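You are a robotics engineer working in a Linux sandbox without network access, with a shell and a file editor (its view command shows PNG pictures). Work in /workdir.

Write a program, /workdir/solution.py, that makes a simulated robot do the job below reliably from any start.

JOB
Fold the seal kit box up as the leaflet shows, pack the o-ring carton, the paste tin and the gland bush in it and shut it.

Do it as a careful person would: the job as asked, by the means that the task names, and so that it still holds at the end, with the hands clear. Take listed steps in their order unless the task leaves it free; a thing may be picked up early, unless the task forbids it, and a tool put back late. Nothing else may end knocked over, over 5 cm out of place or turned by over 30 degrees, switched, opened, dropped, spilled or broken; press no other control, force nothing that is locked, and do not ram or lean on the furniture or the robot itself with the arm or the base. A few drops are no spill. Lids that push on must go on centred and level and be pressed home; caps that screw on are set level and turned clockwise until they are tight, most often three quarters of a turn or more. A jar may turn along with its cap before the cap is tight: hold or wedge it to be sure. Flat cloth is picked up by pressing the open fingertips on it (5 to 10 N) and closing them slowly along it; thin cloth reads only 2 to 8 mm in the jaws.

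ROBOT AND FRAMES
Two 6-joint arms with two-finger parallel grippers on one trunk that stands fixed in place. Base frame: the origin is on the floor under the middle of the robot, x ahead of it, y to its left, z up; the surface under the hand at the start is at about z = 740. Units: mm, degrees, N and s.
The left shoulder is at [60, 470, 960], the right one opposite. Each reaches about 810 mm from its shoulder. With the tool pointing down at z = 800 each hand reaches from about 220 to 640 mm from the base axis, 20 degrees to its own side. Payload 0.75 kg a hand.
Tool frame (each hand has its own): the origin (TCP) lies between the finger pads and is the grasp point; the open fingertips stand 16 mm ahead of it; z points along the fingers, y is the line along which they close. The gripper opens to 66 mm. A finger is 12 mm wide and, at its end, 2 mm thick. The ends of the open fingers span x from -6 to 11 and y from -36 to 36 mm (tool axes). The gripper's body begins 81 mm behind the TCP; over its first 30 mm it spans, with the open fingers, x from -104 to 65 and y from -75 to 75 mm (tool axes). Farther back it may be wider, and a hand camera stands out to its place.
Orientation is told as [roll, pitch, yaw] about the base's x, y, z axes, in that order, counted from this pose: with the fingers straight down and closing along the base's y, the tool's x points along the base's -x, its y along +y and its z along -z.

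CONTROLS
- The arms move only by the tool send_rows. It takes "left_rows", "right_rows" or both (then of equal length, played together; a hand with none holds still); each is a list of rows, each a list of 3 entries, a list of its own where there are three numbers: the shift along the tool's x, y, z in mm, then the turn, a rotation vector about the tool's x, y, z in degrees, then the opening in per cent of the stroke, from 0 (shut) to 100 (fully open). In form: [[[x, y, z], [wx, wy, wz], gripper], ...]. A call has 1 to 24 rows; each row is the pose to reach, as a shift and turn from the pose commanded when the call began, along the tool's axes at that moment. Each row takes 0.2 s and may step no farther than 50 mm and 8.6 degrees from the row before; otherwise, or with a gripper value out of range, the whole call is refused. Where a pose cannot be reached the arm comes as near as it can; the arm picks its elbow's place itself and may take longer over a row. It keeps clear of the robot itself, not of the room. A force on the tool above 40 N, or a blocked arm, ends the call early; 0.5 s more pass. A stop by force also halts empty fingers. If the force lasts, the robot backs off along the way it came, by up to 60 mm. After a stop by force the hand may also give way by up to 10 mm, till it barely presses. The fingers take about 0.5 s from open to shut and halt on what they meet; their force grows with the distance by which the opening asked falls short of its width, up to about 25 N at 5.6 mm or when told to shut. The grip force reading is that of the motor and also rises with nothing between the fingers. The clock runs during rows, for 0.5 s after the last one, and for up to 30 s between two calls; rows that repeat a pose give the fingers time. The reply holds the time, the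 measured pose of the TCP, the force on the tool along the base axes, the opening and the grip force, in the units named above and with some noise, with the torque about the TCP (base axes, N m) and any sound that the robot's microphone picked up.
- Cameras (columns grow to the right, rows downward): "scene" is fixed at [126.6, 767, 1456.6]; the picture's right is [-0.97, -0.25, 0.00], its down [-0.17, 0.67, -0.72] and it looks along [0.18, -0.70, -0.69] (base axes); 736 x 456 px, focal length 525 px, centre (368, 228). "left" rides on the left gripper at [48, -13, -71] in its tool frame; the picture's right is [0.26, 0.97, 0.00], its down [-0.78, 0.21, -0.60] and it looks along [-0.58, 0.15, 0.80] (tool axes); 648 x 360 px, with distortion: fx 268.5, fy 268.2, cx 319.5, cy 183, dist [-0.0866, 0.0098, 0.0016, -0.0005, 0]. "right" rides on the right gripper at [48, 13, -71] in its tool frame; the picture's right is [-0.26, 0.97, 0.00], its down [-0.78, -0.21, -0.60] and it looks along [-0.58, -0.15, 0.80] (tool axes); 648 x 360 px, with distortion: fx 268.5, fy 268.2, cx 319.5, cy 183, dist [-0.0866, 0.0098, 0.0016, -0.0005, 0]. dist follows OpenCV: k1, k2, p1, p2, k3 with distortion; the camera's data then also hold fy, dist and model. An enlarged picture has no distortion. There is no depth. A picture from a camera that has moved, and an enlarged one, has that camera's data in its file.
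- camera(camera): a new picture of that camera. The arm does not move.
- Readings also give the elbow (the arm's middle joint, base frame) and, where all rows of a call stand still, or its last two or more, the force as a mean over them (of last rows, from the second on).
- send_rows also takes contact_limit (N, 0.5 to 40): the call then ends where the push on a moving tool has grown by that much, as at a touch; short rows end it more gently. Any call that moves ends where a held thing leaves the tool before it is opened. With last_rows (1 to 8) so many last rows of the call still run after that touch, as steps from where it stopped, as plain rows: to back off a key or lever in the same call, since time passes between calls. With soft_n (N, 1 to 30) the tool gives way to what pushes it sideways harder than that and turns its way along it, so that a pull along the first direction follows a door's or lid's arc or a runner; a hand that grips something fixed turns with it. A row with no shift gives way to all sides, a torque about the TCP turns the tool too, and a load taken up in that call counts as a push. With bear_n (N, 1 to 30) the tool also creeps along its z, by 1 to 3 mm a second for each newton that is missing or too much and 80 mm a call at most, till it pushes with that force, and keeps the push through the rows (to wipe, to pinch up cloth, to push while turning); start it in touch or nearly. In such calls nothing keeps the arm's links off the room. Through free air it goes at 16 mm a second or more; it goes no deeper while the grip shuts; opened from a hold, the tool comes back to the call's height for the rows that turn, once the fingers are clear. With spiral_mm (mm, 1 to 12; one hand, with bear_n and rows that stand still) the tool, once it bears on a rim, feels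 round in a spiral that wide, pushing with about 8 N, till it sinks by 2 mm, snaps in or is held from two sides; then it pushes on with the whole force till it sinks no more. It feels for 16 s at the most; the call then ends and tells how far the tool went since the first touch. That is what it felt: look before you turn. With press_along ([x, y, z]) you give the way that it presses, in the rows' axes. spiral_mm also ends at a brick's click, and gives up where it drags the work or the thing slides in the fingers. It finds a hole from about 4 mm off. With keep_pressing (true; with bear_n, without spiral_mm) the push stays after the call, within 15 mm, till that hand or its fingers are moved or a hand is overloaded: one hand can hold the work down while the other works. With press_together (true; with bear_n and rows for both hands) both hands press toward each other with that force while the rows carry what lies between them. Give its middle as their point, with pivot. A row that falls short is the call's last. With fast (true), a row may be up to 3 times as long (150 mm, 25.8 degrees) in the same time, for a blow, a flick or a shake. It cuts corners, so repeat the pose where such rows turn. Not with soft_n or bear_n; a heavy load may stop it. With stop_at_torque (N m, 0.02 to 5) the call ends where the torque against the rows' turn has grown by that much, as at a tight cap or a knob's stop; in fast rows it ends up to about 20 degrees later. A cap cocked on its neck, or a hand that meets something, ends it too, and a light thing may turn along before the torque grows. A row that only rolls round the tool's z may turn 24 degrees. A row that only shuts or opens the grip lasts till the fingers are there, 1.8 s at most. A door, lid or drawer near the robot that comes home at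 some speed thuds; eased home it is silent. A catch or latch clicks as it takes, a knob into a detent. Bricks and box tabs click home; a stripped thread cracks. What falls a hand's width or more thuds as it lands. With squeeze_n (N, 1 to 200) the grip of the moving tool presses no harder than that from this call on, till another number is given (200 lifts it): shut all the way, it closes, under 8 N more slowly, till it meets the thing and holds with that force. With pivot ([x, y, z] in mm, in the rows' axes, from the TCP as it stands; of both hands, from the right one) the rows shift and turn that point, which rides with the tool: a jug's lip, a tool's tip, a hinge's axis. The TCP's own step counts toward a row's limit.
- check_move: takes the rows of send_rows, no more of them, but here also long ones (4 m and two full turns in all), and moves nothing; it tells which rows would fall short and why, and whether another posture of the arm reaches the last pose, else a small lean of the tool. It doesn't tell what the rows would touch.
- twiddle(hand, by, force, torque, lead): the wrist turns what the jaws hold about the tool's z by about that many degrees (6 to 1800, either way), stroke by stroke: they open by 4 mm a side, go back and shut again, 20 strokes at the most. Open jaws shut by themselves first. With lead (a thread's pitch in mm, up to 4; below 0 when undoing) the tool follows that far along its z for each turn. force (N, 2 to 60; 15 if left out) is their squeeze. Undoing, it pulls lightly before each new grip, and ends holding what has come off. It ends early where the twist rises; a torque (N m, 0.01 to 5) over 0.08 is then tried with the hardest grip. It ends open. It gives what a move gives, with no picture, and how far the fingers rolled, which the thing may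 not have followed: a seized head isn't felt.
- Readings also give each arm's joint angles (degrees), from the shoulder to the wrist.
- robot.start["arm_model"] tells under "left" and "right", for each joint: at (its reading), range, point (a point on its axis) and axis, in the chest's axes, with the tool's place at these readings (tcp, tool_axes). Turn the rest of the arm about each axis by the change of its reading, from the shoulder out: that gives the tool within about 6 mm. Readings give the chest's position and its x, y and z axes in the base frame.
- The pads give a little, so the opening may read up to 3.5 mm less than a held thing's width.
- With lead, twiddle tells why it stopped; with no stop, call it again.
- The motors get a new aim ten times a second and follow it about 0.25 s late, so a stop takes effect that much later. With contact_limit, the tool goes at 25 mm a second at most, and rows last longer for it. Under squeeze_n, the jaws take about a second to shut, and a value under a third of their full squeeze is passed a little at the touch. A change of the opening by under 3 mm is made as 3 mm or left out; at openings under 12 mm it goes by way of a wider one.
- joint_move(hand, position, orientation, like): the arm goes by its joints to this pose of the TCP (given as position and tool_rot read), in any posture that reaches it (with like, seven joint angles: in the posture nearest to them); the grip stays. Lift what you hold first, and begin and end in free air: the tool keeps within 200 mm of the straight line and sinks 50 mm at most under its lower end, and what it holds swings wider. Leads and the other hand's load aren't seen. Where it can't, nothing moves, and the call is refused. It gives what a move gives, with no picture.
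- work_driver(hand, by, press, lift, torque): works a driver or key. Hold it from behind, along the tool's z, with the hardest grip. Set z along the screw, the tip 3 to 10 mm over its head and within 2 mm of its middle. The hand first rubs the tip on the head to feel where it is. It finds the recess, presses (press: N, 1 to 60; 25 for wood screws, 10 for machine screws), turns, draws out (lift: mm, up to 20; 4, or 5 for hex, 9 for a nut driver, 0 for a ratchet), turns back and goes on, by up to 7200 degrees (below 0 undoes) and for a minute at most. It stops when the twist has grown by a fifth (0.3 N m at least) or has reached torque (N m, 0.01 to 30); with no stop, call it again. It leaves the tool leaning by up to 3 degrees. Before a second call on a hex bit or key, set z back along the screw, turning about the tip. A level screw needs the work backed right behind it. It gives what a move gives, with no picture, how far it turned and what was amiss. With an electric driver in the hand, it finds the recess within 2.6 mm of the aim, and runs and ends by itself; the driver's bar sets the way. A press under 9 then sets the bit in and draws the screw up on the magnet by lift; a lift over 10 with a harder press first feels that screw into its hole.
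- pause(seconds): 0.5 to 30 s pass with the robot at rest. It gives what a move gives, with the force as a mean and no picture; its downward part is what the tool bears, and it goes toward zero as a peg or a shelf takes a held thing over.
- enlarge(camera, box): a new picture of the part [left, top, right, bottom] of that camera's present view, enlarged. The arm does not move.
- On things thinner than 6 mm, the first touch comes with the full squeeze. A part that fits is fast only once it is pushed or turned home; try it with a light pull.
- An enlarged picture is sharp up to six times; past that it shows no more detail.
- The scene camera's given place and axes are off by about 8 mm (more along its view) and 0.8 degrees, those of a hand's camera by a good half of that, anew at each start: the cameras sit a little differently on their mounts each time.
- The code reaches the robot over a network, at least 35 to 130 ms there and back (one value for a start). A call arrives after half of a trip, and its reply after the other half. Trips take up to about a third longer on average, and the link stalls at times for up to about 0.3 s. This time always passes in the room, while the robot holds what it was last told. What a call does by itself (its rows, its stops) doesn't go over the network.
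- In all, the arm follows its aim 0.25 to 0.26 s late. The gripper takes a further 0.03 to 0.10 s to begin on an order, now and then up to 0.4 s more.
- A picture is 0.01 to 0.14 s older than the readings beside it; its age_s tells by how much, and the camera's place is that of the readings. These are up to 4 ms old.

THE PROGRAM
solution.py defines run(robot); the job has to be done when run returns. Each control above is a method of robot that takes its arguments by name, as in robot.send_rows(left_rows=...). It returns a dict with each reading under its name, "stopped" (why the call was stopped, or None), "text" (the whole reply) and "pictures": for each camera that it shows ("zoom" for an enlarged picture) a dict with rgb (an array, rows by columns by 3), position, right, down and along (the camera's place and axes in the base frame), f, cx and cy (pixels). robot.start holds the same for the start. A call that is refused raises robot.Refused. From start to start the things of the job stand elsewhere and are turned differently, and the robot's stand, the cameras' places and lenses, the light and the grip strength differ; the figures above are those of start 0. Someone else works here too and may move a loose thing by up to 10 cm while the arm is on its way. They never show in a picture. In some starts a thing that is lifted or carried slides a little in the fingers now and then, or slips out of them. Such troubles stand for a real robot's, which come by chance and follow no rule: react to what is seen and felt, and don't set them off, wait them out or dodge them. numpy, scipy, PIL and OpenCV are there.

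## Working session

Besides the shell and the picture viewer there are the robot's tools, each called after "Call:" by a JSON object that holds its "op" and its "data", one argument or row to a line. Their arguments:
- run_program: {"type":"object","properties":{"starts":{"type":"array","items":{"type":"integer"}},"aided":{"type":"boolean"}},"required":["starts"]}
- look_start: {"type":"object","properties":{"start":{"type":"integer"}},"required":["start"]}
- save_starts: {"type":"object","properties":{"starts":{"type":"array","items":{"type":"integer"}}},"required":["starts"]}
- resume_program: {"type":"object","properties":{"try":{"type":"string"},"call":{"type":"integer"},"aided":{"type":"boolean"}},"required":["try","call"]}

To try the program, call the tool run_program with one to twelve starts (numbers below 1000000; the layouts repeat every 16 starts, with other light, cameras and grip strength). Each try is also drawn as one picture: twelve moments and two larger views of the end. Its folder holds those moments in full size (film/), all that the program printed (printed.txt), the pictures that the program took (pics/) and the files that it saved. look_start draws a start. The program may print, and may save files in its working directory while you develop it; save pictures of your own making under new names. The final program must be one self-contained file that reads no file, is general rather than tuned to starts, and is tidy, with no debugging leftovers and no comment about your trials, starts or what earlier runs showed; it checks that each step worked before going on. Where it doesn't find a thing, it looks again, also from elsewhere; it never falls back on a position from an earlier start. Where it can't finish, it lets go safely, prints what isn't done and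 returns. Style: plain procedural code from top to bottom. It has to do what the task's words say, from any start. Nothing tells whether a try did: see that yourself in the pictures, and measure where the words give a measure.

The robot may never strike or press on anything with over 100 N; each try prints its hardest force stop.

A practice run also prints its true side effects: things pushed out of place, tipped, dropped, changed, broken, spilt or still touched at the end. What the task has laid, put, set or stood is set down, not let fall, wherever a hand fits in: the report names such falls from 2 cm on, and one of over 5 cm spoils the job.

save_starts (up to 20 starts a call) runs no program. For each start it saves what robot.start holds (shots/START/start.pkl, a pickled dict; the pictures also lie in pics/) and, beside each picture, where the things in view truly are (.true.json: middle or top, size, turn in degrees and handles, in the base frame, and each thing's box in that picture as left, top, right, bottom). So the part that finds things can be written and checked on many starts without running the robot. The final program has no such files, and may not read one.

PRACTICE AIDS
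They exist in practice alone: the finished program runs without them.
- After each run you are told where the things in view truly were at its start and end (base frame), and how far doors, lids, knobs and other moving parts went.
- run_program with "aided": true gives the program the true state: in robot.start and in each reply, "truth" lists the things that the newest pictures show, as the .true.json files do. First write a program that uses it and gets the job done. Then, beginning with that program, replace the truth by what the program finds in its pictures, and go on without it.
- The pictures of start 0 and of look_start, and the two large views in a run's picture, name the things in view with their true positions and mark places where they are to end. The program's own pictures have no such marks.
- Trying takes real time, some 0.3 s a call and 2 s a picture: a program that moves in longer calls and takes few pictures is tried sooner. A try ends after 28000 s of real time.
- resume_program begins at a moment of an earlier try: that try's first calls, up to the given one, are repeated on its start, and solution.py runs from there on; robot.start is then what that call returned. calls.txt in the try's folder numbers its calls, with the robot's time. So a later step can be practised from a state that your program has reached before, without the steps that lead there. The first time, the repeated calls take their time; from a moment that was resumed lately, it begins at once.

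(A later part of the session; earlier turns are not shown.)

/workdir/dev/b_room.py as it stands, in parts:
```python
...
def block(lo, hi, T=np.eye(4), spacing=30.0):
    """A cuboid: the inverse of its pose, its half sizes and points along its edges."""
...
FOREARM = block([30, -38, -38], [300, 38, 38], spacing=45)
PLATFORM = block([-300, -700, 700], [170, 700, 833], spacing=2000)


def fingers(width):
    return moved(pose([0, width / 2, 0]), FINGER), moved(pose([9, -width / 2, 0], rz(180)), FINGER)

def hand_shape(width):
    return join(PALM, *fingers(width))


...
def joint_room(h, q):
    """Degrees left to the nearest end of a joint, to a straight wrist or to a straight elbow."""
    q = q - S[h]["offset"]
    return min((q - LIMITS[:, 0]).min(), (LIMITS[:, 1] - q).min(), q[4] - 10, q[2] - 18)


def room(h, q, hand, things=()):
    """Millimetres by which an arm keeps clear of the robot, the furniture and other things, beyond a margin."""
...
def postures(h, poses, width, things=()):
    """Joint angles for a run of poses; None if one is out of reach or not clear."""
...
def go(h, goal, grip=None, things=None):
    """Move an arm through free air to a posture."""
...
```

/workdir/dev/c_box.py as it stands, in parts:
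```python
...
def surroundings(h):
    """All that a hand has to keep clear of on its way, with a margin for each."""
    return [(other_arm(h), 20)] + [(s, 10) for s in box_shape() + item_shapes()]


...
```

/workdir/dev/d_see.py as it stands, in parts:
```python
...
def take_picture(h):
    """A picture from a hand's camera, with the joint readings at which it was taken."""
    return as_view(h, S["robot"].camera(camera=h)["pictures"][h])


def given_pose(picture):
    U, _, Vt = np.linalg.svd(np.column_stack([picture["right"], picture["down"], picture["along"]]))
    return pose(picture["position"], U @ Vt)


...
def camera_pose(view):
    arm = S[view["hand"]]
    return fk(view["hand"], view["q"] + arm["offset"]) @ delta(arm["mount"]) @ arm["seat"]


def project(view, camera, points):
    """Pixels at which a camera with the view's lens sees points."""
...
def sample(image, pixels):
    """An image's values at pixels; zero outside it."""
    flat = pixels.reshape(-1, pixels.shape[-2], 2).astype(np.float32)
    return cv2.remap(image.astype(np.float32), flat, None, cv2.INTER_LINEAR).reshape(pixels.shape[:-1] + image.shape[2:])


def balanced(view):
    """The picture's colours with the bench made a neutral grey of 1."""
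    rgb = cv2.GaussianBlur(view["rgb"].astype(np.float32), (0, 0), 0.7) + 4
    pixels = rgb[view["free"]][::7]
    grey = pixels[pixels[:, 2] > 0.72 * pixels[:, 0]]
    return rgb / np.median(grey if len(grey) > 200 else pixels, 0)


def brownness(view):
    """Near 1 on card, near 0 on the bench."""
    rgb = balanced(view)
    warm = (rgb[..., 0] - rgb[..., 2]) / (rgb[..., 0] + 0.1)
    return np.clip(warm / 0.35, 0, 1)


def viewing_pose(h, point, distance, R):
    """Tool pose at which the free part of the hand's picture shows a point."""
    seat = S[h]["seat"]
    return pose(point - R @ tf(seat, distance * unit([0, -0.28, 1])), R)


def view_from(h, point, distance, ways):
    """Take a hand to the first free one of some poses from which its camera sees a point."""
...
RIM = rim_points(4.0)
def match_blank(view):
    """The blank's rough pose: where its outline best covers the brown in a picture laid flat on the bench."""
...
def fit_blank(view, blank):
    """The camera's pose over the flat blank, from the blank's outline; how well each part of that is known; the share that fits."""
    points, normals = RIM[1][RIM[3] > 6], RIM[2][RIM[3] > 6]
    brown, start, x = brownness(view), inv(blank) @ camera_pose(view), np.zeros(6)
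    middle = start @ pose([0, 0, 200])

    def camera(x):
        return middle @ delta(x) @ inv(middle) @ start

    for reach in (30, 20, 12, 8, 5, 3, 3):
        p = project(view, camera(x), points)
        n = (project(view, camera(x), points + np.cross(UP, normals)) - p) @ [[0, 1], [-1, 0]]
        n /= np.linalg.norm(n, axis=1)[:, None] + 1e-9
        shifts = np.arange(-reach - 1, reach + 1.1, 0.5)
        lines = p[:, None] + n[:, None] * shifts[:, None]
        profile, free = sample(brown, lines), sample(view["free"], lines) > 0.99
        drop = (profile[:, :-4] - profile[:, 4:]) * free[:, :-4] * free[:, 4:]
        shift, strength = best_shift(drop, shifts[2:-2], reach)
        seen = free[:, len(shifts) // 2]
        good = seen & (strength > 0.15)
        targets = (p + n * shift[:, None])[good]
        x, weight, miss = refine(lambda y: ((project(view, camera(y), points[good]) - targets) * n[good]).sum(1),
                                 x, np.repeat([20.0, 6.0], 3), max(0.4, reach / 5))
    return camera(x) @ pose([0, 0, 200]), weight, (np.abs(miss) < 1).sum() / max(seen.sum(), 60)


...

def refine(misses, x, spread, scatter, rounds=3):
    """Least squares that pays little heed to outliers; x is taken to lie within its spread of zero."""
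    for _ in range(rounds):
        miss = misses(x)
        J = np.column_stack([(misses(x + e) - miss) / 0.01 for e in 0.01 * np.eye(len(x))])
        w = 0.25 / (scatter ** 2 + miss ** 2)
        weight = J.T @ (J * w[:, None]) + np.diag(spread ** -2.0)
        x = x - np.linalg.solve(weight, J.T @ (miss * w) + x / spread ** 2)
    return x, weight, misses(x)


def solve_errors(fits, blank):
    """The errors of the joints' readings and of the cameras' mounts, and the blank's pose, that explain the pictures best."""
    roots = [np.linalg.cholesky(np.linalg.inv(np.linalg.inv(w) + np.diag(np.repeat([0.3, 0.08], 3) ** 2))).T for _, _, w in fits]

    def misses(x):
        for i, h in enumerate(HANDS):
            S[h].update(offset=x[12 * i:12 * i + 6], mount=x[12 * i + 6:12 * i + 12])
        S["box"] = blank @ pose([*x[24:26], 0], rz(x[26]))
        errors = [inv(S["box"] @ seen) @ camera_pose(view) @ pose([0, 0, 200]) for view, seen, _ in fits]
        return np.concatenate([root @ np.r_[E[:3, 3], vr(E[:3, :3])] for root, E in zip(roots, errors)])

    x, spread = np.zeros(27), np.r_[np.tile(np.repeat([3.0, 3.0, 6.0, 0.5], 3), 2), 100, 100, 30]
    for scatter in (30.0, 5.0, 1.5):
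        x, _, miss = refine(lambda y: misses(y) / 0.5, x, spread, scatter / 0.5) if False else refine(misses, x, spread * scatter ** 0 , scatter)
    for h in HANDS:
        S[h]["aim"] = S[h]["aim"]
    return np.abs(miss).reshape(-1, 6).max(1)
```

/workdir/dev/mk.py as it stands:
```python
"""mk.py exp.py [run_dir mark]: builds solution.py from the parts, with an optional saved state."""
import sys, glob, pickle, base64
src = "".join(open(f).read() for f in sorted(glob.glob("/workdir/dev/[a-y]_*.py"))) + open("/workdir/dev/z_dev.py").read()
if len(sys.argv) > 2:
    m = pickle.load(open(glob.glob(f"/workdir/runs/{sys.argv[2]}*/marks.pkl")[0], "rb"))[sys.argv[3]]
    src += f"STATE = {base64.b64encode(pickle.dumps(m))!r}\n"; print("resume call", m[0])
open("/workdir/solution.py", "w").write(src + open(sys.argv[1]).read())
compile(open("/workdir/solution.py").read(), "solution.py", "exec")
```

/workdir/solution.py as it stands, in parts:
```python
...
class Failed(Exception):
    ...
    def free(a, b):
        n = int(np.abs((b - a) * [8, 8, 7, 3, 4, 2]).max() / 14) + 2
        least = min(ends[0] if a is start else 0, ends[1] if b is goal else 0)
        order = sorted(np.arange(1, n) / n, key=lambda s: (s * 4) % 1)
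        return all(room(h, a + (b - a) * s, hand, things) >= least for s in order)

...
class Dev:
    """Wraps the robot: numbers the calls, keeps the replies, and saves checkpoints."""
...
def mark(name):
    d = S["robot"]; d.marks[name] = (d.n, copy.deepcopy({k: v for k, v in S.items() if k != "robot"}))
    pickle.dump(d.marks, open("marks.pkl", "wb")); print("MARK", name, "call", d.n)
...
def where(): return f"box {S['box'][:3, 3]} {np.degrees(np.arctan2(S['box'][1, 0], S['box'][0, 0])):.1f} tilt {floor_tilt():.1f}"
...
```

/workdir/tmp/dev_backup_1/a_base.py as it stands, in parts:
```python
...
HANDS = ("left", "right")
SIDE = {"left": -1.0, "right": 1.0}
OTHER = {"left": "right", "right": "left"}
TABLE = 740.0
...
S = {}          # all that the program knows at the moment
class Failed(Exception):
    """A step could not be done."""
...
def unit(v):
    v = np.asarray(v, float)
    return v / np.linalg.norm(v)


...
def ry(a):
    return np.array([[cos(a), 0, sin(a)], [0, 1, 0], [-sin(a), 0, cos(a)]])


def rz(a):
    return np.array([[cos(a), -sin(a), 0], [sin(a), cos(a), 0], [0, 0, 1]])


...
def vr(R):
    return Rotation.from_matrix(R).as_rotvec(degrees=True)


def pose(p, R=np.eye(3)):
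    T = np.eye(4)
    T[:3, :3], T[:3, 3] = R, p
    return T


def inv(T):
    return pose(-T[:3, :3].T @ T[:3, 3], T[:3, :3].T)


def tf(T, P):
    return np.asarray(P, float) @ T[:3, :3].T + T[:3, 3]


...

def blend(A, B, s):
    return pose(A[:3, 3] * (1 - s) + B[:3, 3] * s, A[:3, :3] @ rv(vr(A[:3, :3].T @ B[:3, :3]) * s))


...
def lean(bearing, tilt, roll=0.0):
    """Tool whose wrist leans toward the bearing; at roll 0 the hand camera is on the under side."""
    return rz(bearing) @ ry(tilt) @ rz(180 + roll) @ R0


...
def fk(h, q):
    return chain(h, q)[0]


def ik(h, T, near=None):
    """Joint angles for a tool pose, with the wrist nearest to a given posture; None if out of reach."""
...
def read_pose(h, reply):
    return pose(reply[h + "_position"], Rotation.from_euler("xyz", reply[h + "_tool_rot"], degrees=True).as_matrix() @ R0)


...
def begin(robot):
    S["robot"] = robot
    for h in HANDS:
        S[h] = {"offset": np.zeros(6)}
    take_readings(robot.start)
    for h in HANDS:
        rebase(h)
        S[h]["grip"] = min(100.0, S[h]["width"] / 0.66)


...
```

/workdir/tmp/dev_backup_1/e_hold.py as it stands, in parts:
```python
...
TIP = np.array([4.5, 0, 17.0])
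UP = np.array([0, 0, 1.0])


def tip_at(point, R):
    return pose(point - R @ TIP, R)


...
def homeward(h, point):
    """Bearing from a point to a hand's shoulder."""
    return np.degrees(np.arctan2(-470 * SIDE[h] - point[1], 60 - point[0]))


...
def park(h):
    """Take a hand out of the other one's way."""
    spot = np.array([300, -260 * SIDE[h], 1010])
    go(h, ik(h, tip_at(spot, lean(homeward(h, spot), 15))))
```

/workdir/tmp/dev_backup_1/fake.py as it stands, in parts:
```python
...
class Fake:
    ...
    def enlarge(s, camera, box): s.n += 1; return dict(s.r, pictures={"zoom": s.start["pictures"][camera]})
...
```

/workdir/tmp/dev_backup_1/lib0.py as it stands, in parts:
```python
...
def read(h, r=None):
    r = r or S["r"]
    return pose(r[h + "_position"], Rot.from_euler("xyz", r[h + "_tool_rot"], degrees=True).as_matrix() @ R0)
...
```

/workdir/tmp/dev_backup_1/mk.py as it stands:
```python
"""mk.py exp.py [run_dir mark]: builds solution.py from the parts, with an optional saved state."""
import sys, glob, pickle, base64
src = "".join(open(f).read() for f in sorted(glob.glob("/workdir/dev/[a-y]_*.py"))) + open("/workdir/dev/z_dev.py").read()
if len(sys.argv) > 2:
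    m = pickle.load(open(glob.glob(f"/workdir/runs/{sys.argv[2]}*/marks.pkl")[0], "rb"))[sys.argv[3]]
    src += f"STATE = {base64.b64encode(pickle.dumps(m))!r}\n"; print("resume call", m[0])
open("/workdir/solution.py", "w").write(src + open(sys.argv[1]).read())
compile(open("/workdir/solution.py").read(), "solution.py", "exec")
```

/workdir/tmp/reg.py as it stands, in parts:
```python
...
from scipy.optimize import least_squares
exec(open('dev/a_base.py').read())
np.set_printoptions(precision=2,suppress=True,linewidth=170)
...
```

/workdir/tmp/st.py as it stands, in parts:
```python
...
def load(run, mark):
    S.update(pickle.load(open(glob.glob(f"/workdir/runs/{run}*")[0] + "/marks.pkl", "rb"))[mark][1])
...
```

```bash
cd /workdir; python3 - <<'E'
s=open('dev/d_see.py').read()
i=s.index("def refine(")
s=s[:i]+'''def refine(misses, x, spread, scatter, rounds=3):
    """Least squares that pays little heed to misses beyond the scatter; x is taken to lie within its spread of zero."""
    for _ in range(rounds):
        miss = misses(x)
        J = np.column_stack([(misses(x + e) - miss) / 0.01 for e in 0.01 * np.eye(len(x))])
        w = 1 / (1 + (miss / scatter) ** 2)
        weight = J.T @ (J * w[:, None]) + np.diag(spread ** -2.0)
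        x = x - np.linalg.solve(weight, J.T @ (miss * w) + x / spread ** 2)
    return x, weight, misses(x)


def solve_errors(fits):
    """Find the errors of the joints' readings and the cameras' mounts, and the blank's pose; tell how many pictures agree."""
    blank = S["box"]
    roots = [np.linalg.cholesky(np.linalg.inv(np.linalg.inv(w) + np.diag(np.repeat([0.3, 0.06], 3) ** 2))).T for _, _, w in fits]

    def misses(x):
        for h, errors in zip(HANDS, x[:24].reshape(2, 12)):
            S[h].update(aim=S[h]["aim"] + errors[:6] - S[h]["offset"], offset=errors[:6], mount=errors[6:])
        S["box"] = blank @ pose([*x[24:26], 0], rz(x[26]))
        errors = [inv(S["box"] @ seen) @ camera_pose(view) @ pose([0, 0, 200]) for view, seen, _ in fits]
        return np.concatenate([root @ np.r_[E[:3, 3], vr(E[:3, :3])] for root, E in zip(roots, errors)])

    x, spread = np.zeros(27), np.r_[np.tile(np.repeat([3.0, 3.0, 6.0, 0.5], 3), 2), 100, 100, 30]
    for scatter in (100, 10, 2):
        x, _, miss = refine(misses, x, spread, scatter)
    worst = np.abs(miss).reshape(-1, 6).max(1)
    print("errors", x.round(2), worst.round(1))
    return min(sum(w < 5 and view["hand"] == h for (view, _, _), w in zip(fits, worst)) for h in HANDS)


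def varied_postures(h, count):
    """Postures, as unlike each other as can be, from which a hand's camera sees the blank."""
    rng, things, found = np.random.default_rng(1), surroundings(h), []
    for _ in range(900):
        point = tf(S["box"], rng.uniform([0, -110, 0], [70, 130 if h == "left" else 0, 0]))
        R = lean(homeward(h, point) + rng.uniform(-120, 120), rng.uniform(0, 45), rng.uniform(-150, 150))
        T = viewing_pose(h, point, rng.uniform(230, 320), R)
        if len(found) < 80 and unit(tf(T, S[h]["seat"][:3, 3]) - point)[2] > 0.68:
            found += [q for q in postures(h, [T], 66, things) or [] if joint_room(h, q) > 8 and abs(q[3]) < 100]
    chosen = found[:1]
    for _ in range(min(count, len(found)) - 1):
        chosen.append(max(found, key=lambda q: min(np.linalg.norm((q - c) * [2, 2, 2, 1, 1.5, 0.7]) for c in chosen)))
    return sorted(chosen, key=lambda q: q[5])


def fit_from_here(h):
    view = take_picture(h)
    seen, weight, share = fit_blank(view, match_blank(view))
    print(h, "share", round(share, 2), np.sqrt(np.diag(np.linalg.inv(weight))).round(2))
    return [(view, seen, weight)] if share > 0.55 else []


def find_blank():
    """Find the flat blank, and learn from many views of it where the hands and their cameras truly are."""
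    for spot in ((380, 130), (330, 250), (420, 20), (300, 100)):
        park("right")
        view_from("left", np.r_[spot, TABLE], 380, [(0, -10, 0), (0, 0, 0), (0, 10, 0)])
        fits = fit_from_here("left")
        if not fits:
            continue
        T = camera_pose(fits[0][0]) @ pose([0, 0, 200]) @ inv(fits[0][1])
        S["box"] = pose([*T[:2, 3], TABLE], rz(yaw_of(T)))
        for h in HANDS:
            park(OTHER[h])
            for q in varied_postures(h, 8):
                go(h, q, 100)
                fits += fit_from_here(h)
        if solve_errors(fits) >= 5:
            return
    raise Failed("the flat box was not found")
'''
s=s.replace('''        x, weight, miss = refine(lambda y: ((project(view, camera(y), points[good]) - targets) * n[good]).sum(1),
                                 x, np.repeat([20.0, 6.0], 3), max(0.4, reach / 5))''','''        x, weight, miss = refine(lambda y: ((project(view, camera(y), points[good]) - targets) * n[good]).sum(1) * 3 / reach,
                                 x, np.repeat([20.0, 6.0], 3), 0.6)''')
open('dev/d_see.py','w').write(s)
s=open('dev/a_base.py').read()
s=s.replace('''def blend(A, B, s):''','''def yaw_of(T):
    return np.degrees(np.arctan2(T[1, 0], T[0, 0]))


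def blend(A, B, s):''')
s=s.replace('''    S["robot"] = robot
    for h in HANDS:
        S[h] = {"offset": np.zeros(6)}
''','''    S.update(robot=robot, box=pose([360, 130, TABLE]), angles={}, items={}, fixtures=UNSEEN_FIXTURES)
    for h in HANDS:
        seat = inv(read_pose(h, robot.start)) @ given_pose(robot.start["pictures"][h])
        S[h] = {"offset": np.zeros(6), "mount": np.zeros(6), "seat": seat}
''')
open('dev/a_base.py','w').write(s)
s=open('dev/b_room.py').read()
s=s.replace('''spacing=2000)
''','''spacing=2000)
UNSEEN_FIXTURES = [(block([0, -300, 0], [300, 600, 330], pose([450, 0, TABLE], ry(20)), 2000), 25),
                   (block([330, -700, TABLE], [650, -180, 900], spacing=2000), 25),
                   (block([0, -700, 700], [900, 700, 780], spacing=2000), 25)]
''')
open('dev/b_room.py','w').write(s)
s=open('dev/e_hold.py').read()
s=s.replace('''    spot = np.array([300, -260 * SIDE[h], 1010])
    go(h, ik(h, tip_at(spot, lean(homeward(h, spot), 15))))
''','''    if np.abs(S[h]["aim"] - PARKED[h]).max() > 1:
        go(h, PARKED[h])
''').replace('''UP = np.array([0, 0, 1.0])
''','''UP = np.array([0, 0, 1.0])
PARKED = {"left": np.array([20, -12, 100, 0, 92, 20.0]), "right": np.array([20, -12, 100, 0, 92, 20.0])}
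''')
open('dev/e_hold.py','w').write(s)
s=open('dev/z_dev.py').read()
s+='''
_as_view = as_view
def as_view(h, picture):
    v = _as_view(h, picture); d = S["robot"]
    rec = {k: x for k, x in v.items() if k not in ("rgb", "free")}
    rec.update(png=cv2.imencode(".png", v["rgb"])[1], width=S[h]["width"], n=d.n, truth=d.fresh, tag=S.get("tag"), state={k: copy.deepcopy(S[k]) for k in ("box", "angles", "items", "left", "right")})
    os.makedirs("views", exist_ok=True); pickle.dump(rec, open(f"view_{d.n:04d}.pkl", "wb"))
    return v
'''.replace('os.makedirs("views", exist_ok=True); ','')
open('dev/z_dev.py','w').write(s)
E
cat > tmp/t.py <<'E'
exec(open('/workdir/tmp/st.py').read())
import json,time
class R: pass
for st in (12,7,1,9,6):
    r=R(); r.start=pickle.load(open(f'/workdir/shots/{st}/start.pkl','rb')); begin(r)
    b=[t for c in ("scene","left") for t in json.load(open(f"/workdir/shots/{st}/pics/000_{c}.true.json"))["things"] if t["name"]=="seal kit box"][0]
    S["box"]=pose([*b["centre"][:2],740],rz(b["yaw"]))
    for h in HANDS: S[h]["aim"]=PARKED[h]
    if st==12: print([fk(h,PARKED[h])[:3,2:].T for h in HANDS],[room(h,PARKED[h],hand_shape(66)) for h in HANDS])
    for h in HANDS:
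        t=time.time(); qs=varied_postures(h,8); print(st,h,len(qs),np.std(qs,0),round(time.time()-t,1))
    v=as_view("left",r.start["pictures"]["left"]); t=time.time(); B=match_blank(v); t1=time.time(); seen,w,share=fit_blank(v,B)
    T=camera_pose(v)@pose([0,0,200])@inv(seen)
    print(b["centre"],b["yaw"],B[:2,3],yaw_of(B),T[:3,3],yaw_of(T),share,t1-t,time.time()-t1)
    im=v["rgb"].copy(); im[~v["free"]]//=2; im[~v["free"],1]+=60
    for p in project(v,seen@pose([0,0,-200]),RIM[1][RIM[3]>6]): cv2.circle(im,tuple(np.clip(p,-99,999).astype(int).tolist()),1,(0,0,255),-1)
    cv2.imwrite(f'/workdir/tmp/v{st}.png',np.hstack([im[...,::-1],cv2.cvtColor((brownness(v)*255).astype('u1'),cv2.COLOR_GRAY2BGR)]))
cv2.imwrite('/workdir/tmp/a.png',np.vstack([cv2.imread(f'/workdir/tmp/v{s}.png') for s in (12,1,6)]))
E
timeout 300 python3 tmp/t.py
```

```text
[array([[   0. ,   -0. ,   -1. ],
       [ 338.3,  368.7, 1076.6]]), array([[   0. ,    0. ,   -1. ],
       [ 338.3, -368.7, 1076.6]])] [np.float64(149.91669426320524), np.float64(135.5888306799577)]
12 left 8 [ 18.7  18.3  31.2  27.7  23.8 111.4] 0.1
12 right 8 [ 16.9  18.8  32.4  31.5  25.4 112. ] 0.2
[312.0, 55.0, 741.0] -3.0 [322.  68.] -3.0000000000000004 [322.2  64.2 737. ] -2.6172459733656503 0.7903930131004366 0.0947272777557373 0.03461408615112305
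7 left 8 [ 26.1  20.5  32.   28.9  25.3 111.4] 0.2
7 right 8 [ 11.1  11.9  23.6  29.1  23.4 101.1] 0.2
[370.0, 237.0, 741.0] -4.0 [376. 254.] -3.0000000000000004 [374.6 246.1 742.8] -2.9237165212300664 0.8866995073891626 0.08122420310974121 0.028522491455078125
1 left 8 [ 32.   26.7  31.8  26.6  16.1 120.9] 0.1
1 right 8 [10.4 11.9 22.6 28.4 20.  88.9] 0.1
[305.0, 217.0, 741.0] 31.0 [316. 212.] 29.999999999999996 [312.2 212.5 744.4] 30.489107286900733 0.9526627218934911 0.07531046867370605 0.02816009521484375
9 left 8 [ 17.9  21.   32.9  23.8  27.4 105.6] 0.2
9 right 8 [  9.7  11.9  23.3  28.1  23.  102.7] 0.2
[432.0, 154.0, 741.0] -6.0 [430. 176.] -3.0000000000000004 [428.3 170.4 741.2] -3.818221418363987 0.9084507042253521 0.07531094551086426 0.031743764877319336
6 left 8 [ 23.   22.3  32.6  28.4  25.1 126.3] 0.2
6 right 8 [ 14.5  16.3  29.5  28.6  23.4 106.3] 0.2
[297.0, 114.0, 741.0] 22.0 [298. 134.] 21.0 [298.4 128.3 740.2] 20.56636413127901 0.927461139896373 0.07366561889648438 0.026005268096923828
```

View /workdir/tmp/a.png

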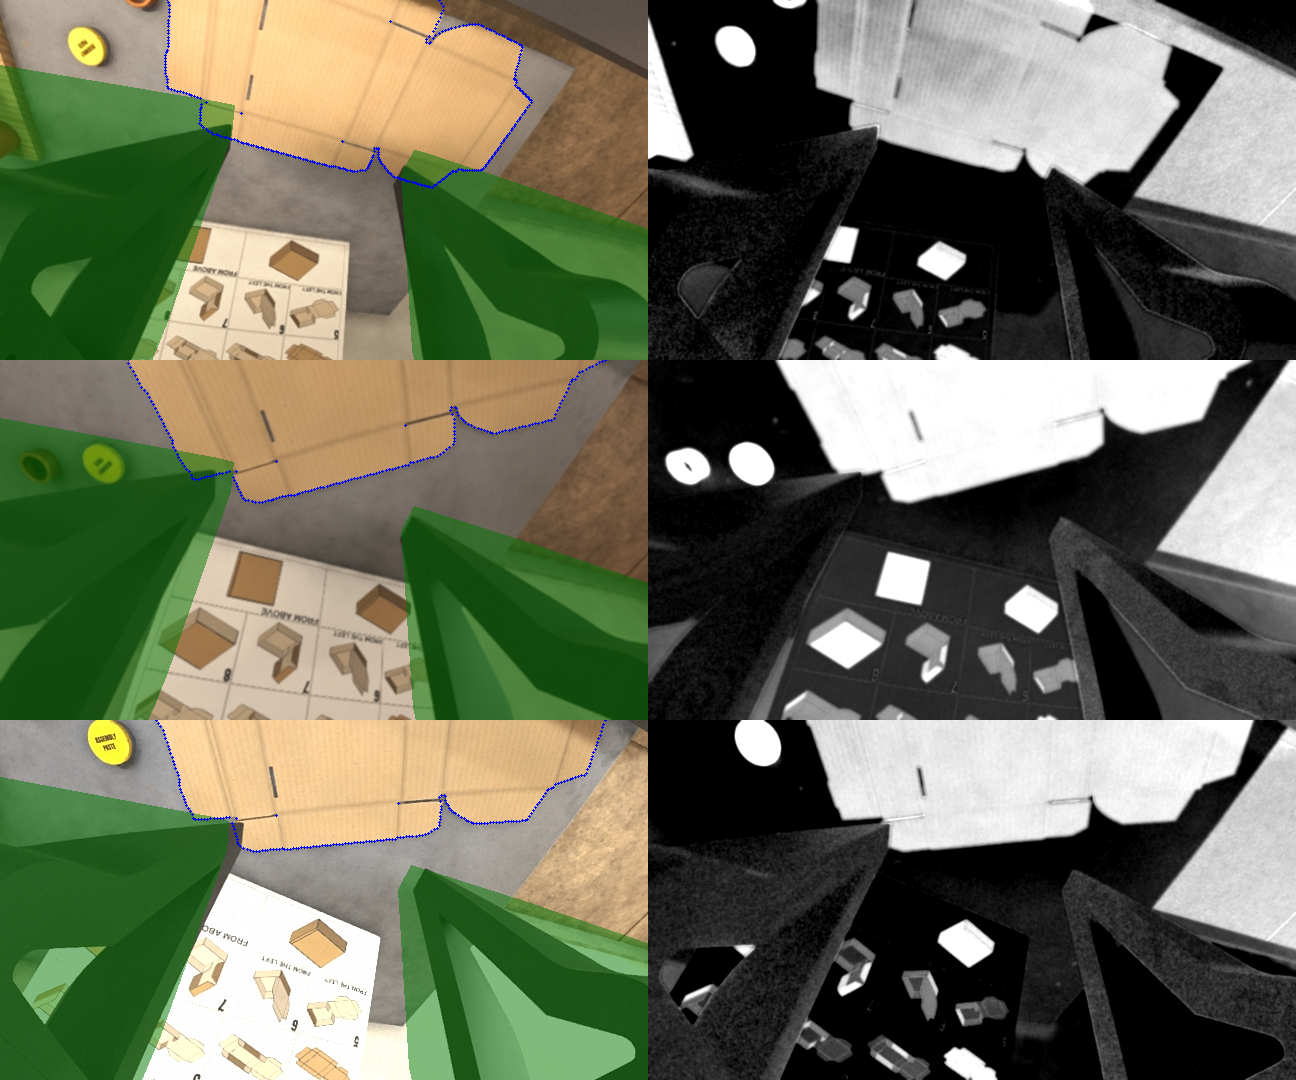

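```bash
cd /workdir; python3 - <<'E'
s=open('dev/d_see.py').read()
s=s.replace('''    brown, start, x = brownness(view), inv(blank) @ camera_pose(view), np.zeros(6)
''','''    warm, start, x = np.maximum(balanced(view) @ [1, 0, -1], 0), inv(blank) @ camera_pose(view), np.zeros(6)
''').replace('''profile, free = sample(brown, lines)''','''profile, free = sample(warm, lines)''').replace('''        drop = (profile[:, :-4] - profile[:, 4:]) * free[:, :-4] * free[:, 4:]''','''        drop = (profile[:, :-4] - profile[:, 4:]) * free[:, :-4] * free[:, 4:] / (profile.max(1)[:, None] + 0.12)''').replace("strength > 0.15","strength > 0.12")
open('dev/d_see.py','w').write(s)
E
cat > dev/x37.py <<'E'
def run(robot):
    begin(Dev(robot, 0, 700)); S["tag"] = "cal"
    find_blank()
    b = S["robot"].truth["seal kit box"]; print(where(), "truth", b["centre"], b["yaw"]); mark("cal")
    S["tag"] = "survey"
    for h, spot, d in (("right", (290, -130), 330), ("right", (440, -160), 340), ("right", (590, -170), 380), ("left", (540, -40), 400), ("left", (560, 300), 380)):
        park(OTHER[h])
        print(h, spot, view_from(h, np.r_[spot, TABLE], d, [(s, t, r) for t in (0, 10, 20, 30, 40) for s, r in ((0, 0), (30, 0), (-30, 0))]))
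        take_picture(h)
    r = S["robot"].enlarge(camera="left", box=[200, 20, 470, 170]); print({k: v for k, v in r["pictures"]["zoom"].items() if k != "rgb"}, r["pictures"]["zoom"]["rgb"].shape)
    print({k: v for k, v in S["robot"].camera(camera="left")["pictures"]["left"].items() if k != "rgb"})
    park("left"); mark("surveyed"); print(S["robot"].last["t"])
E
python3 dev/mk.py dev/x37.py && timeout 100 python3 - <<'E'
import pickle
ns={}; exec(open('/workdir/solution.py').read(),ns); print("ok")
E
```

```text
ok
```

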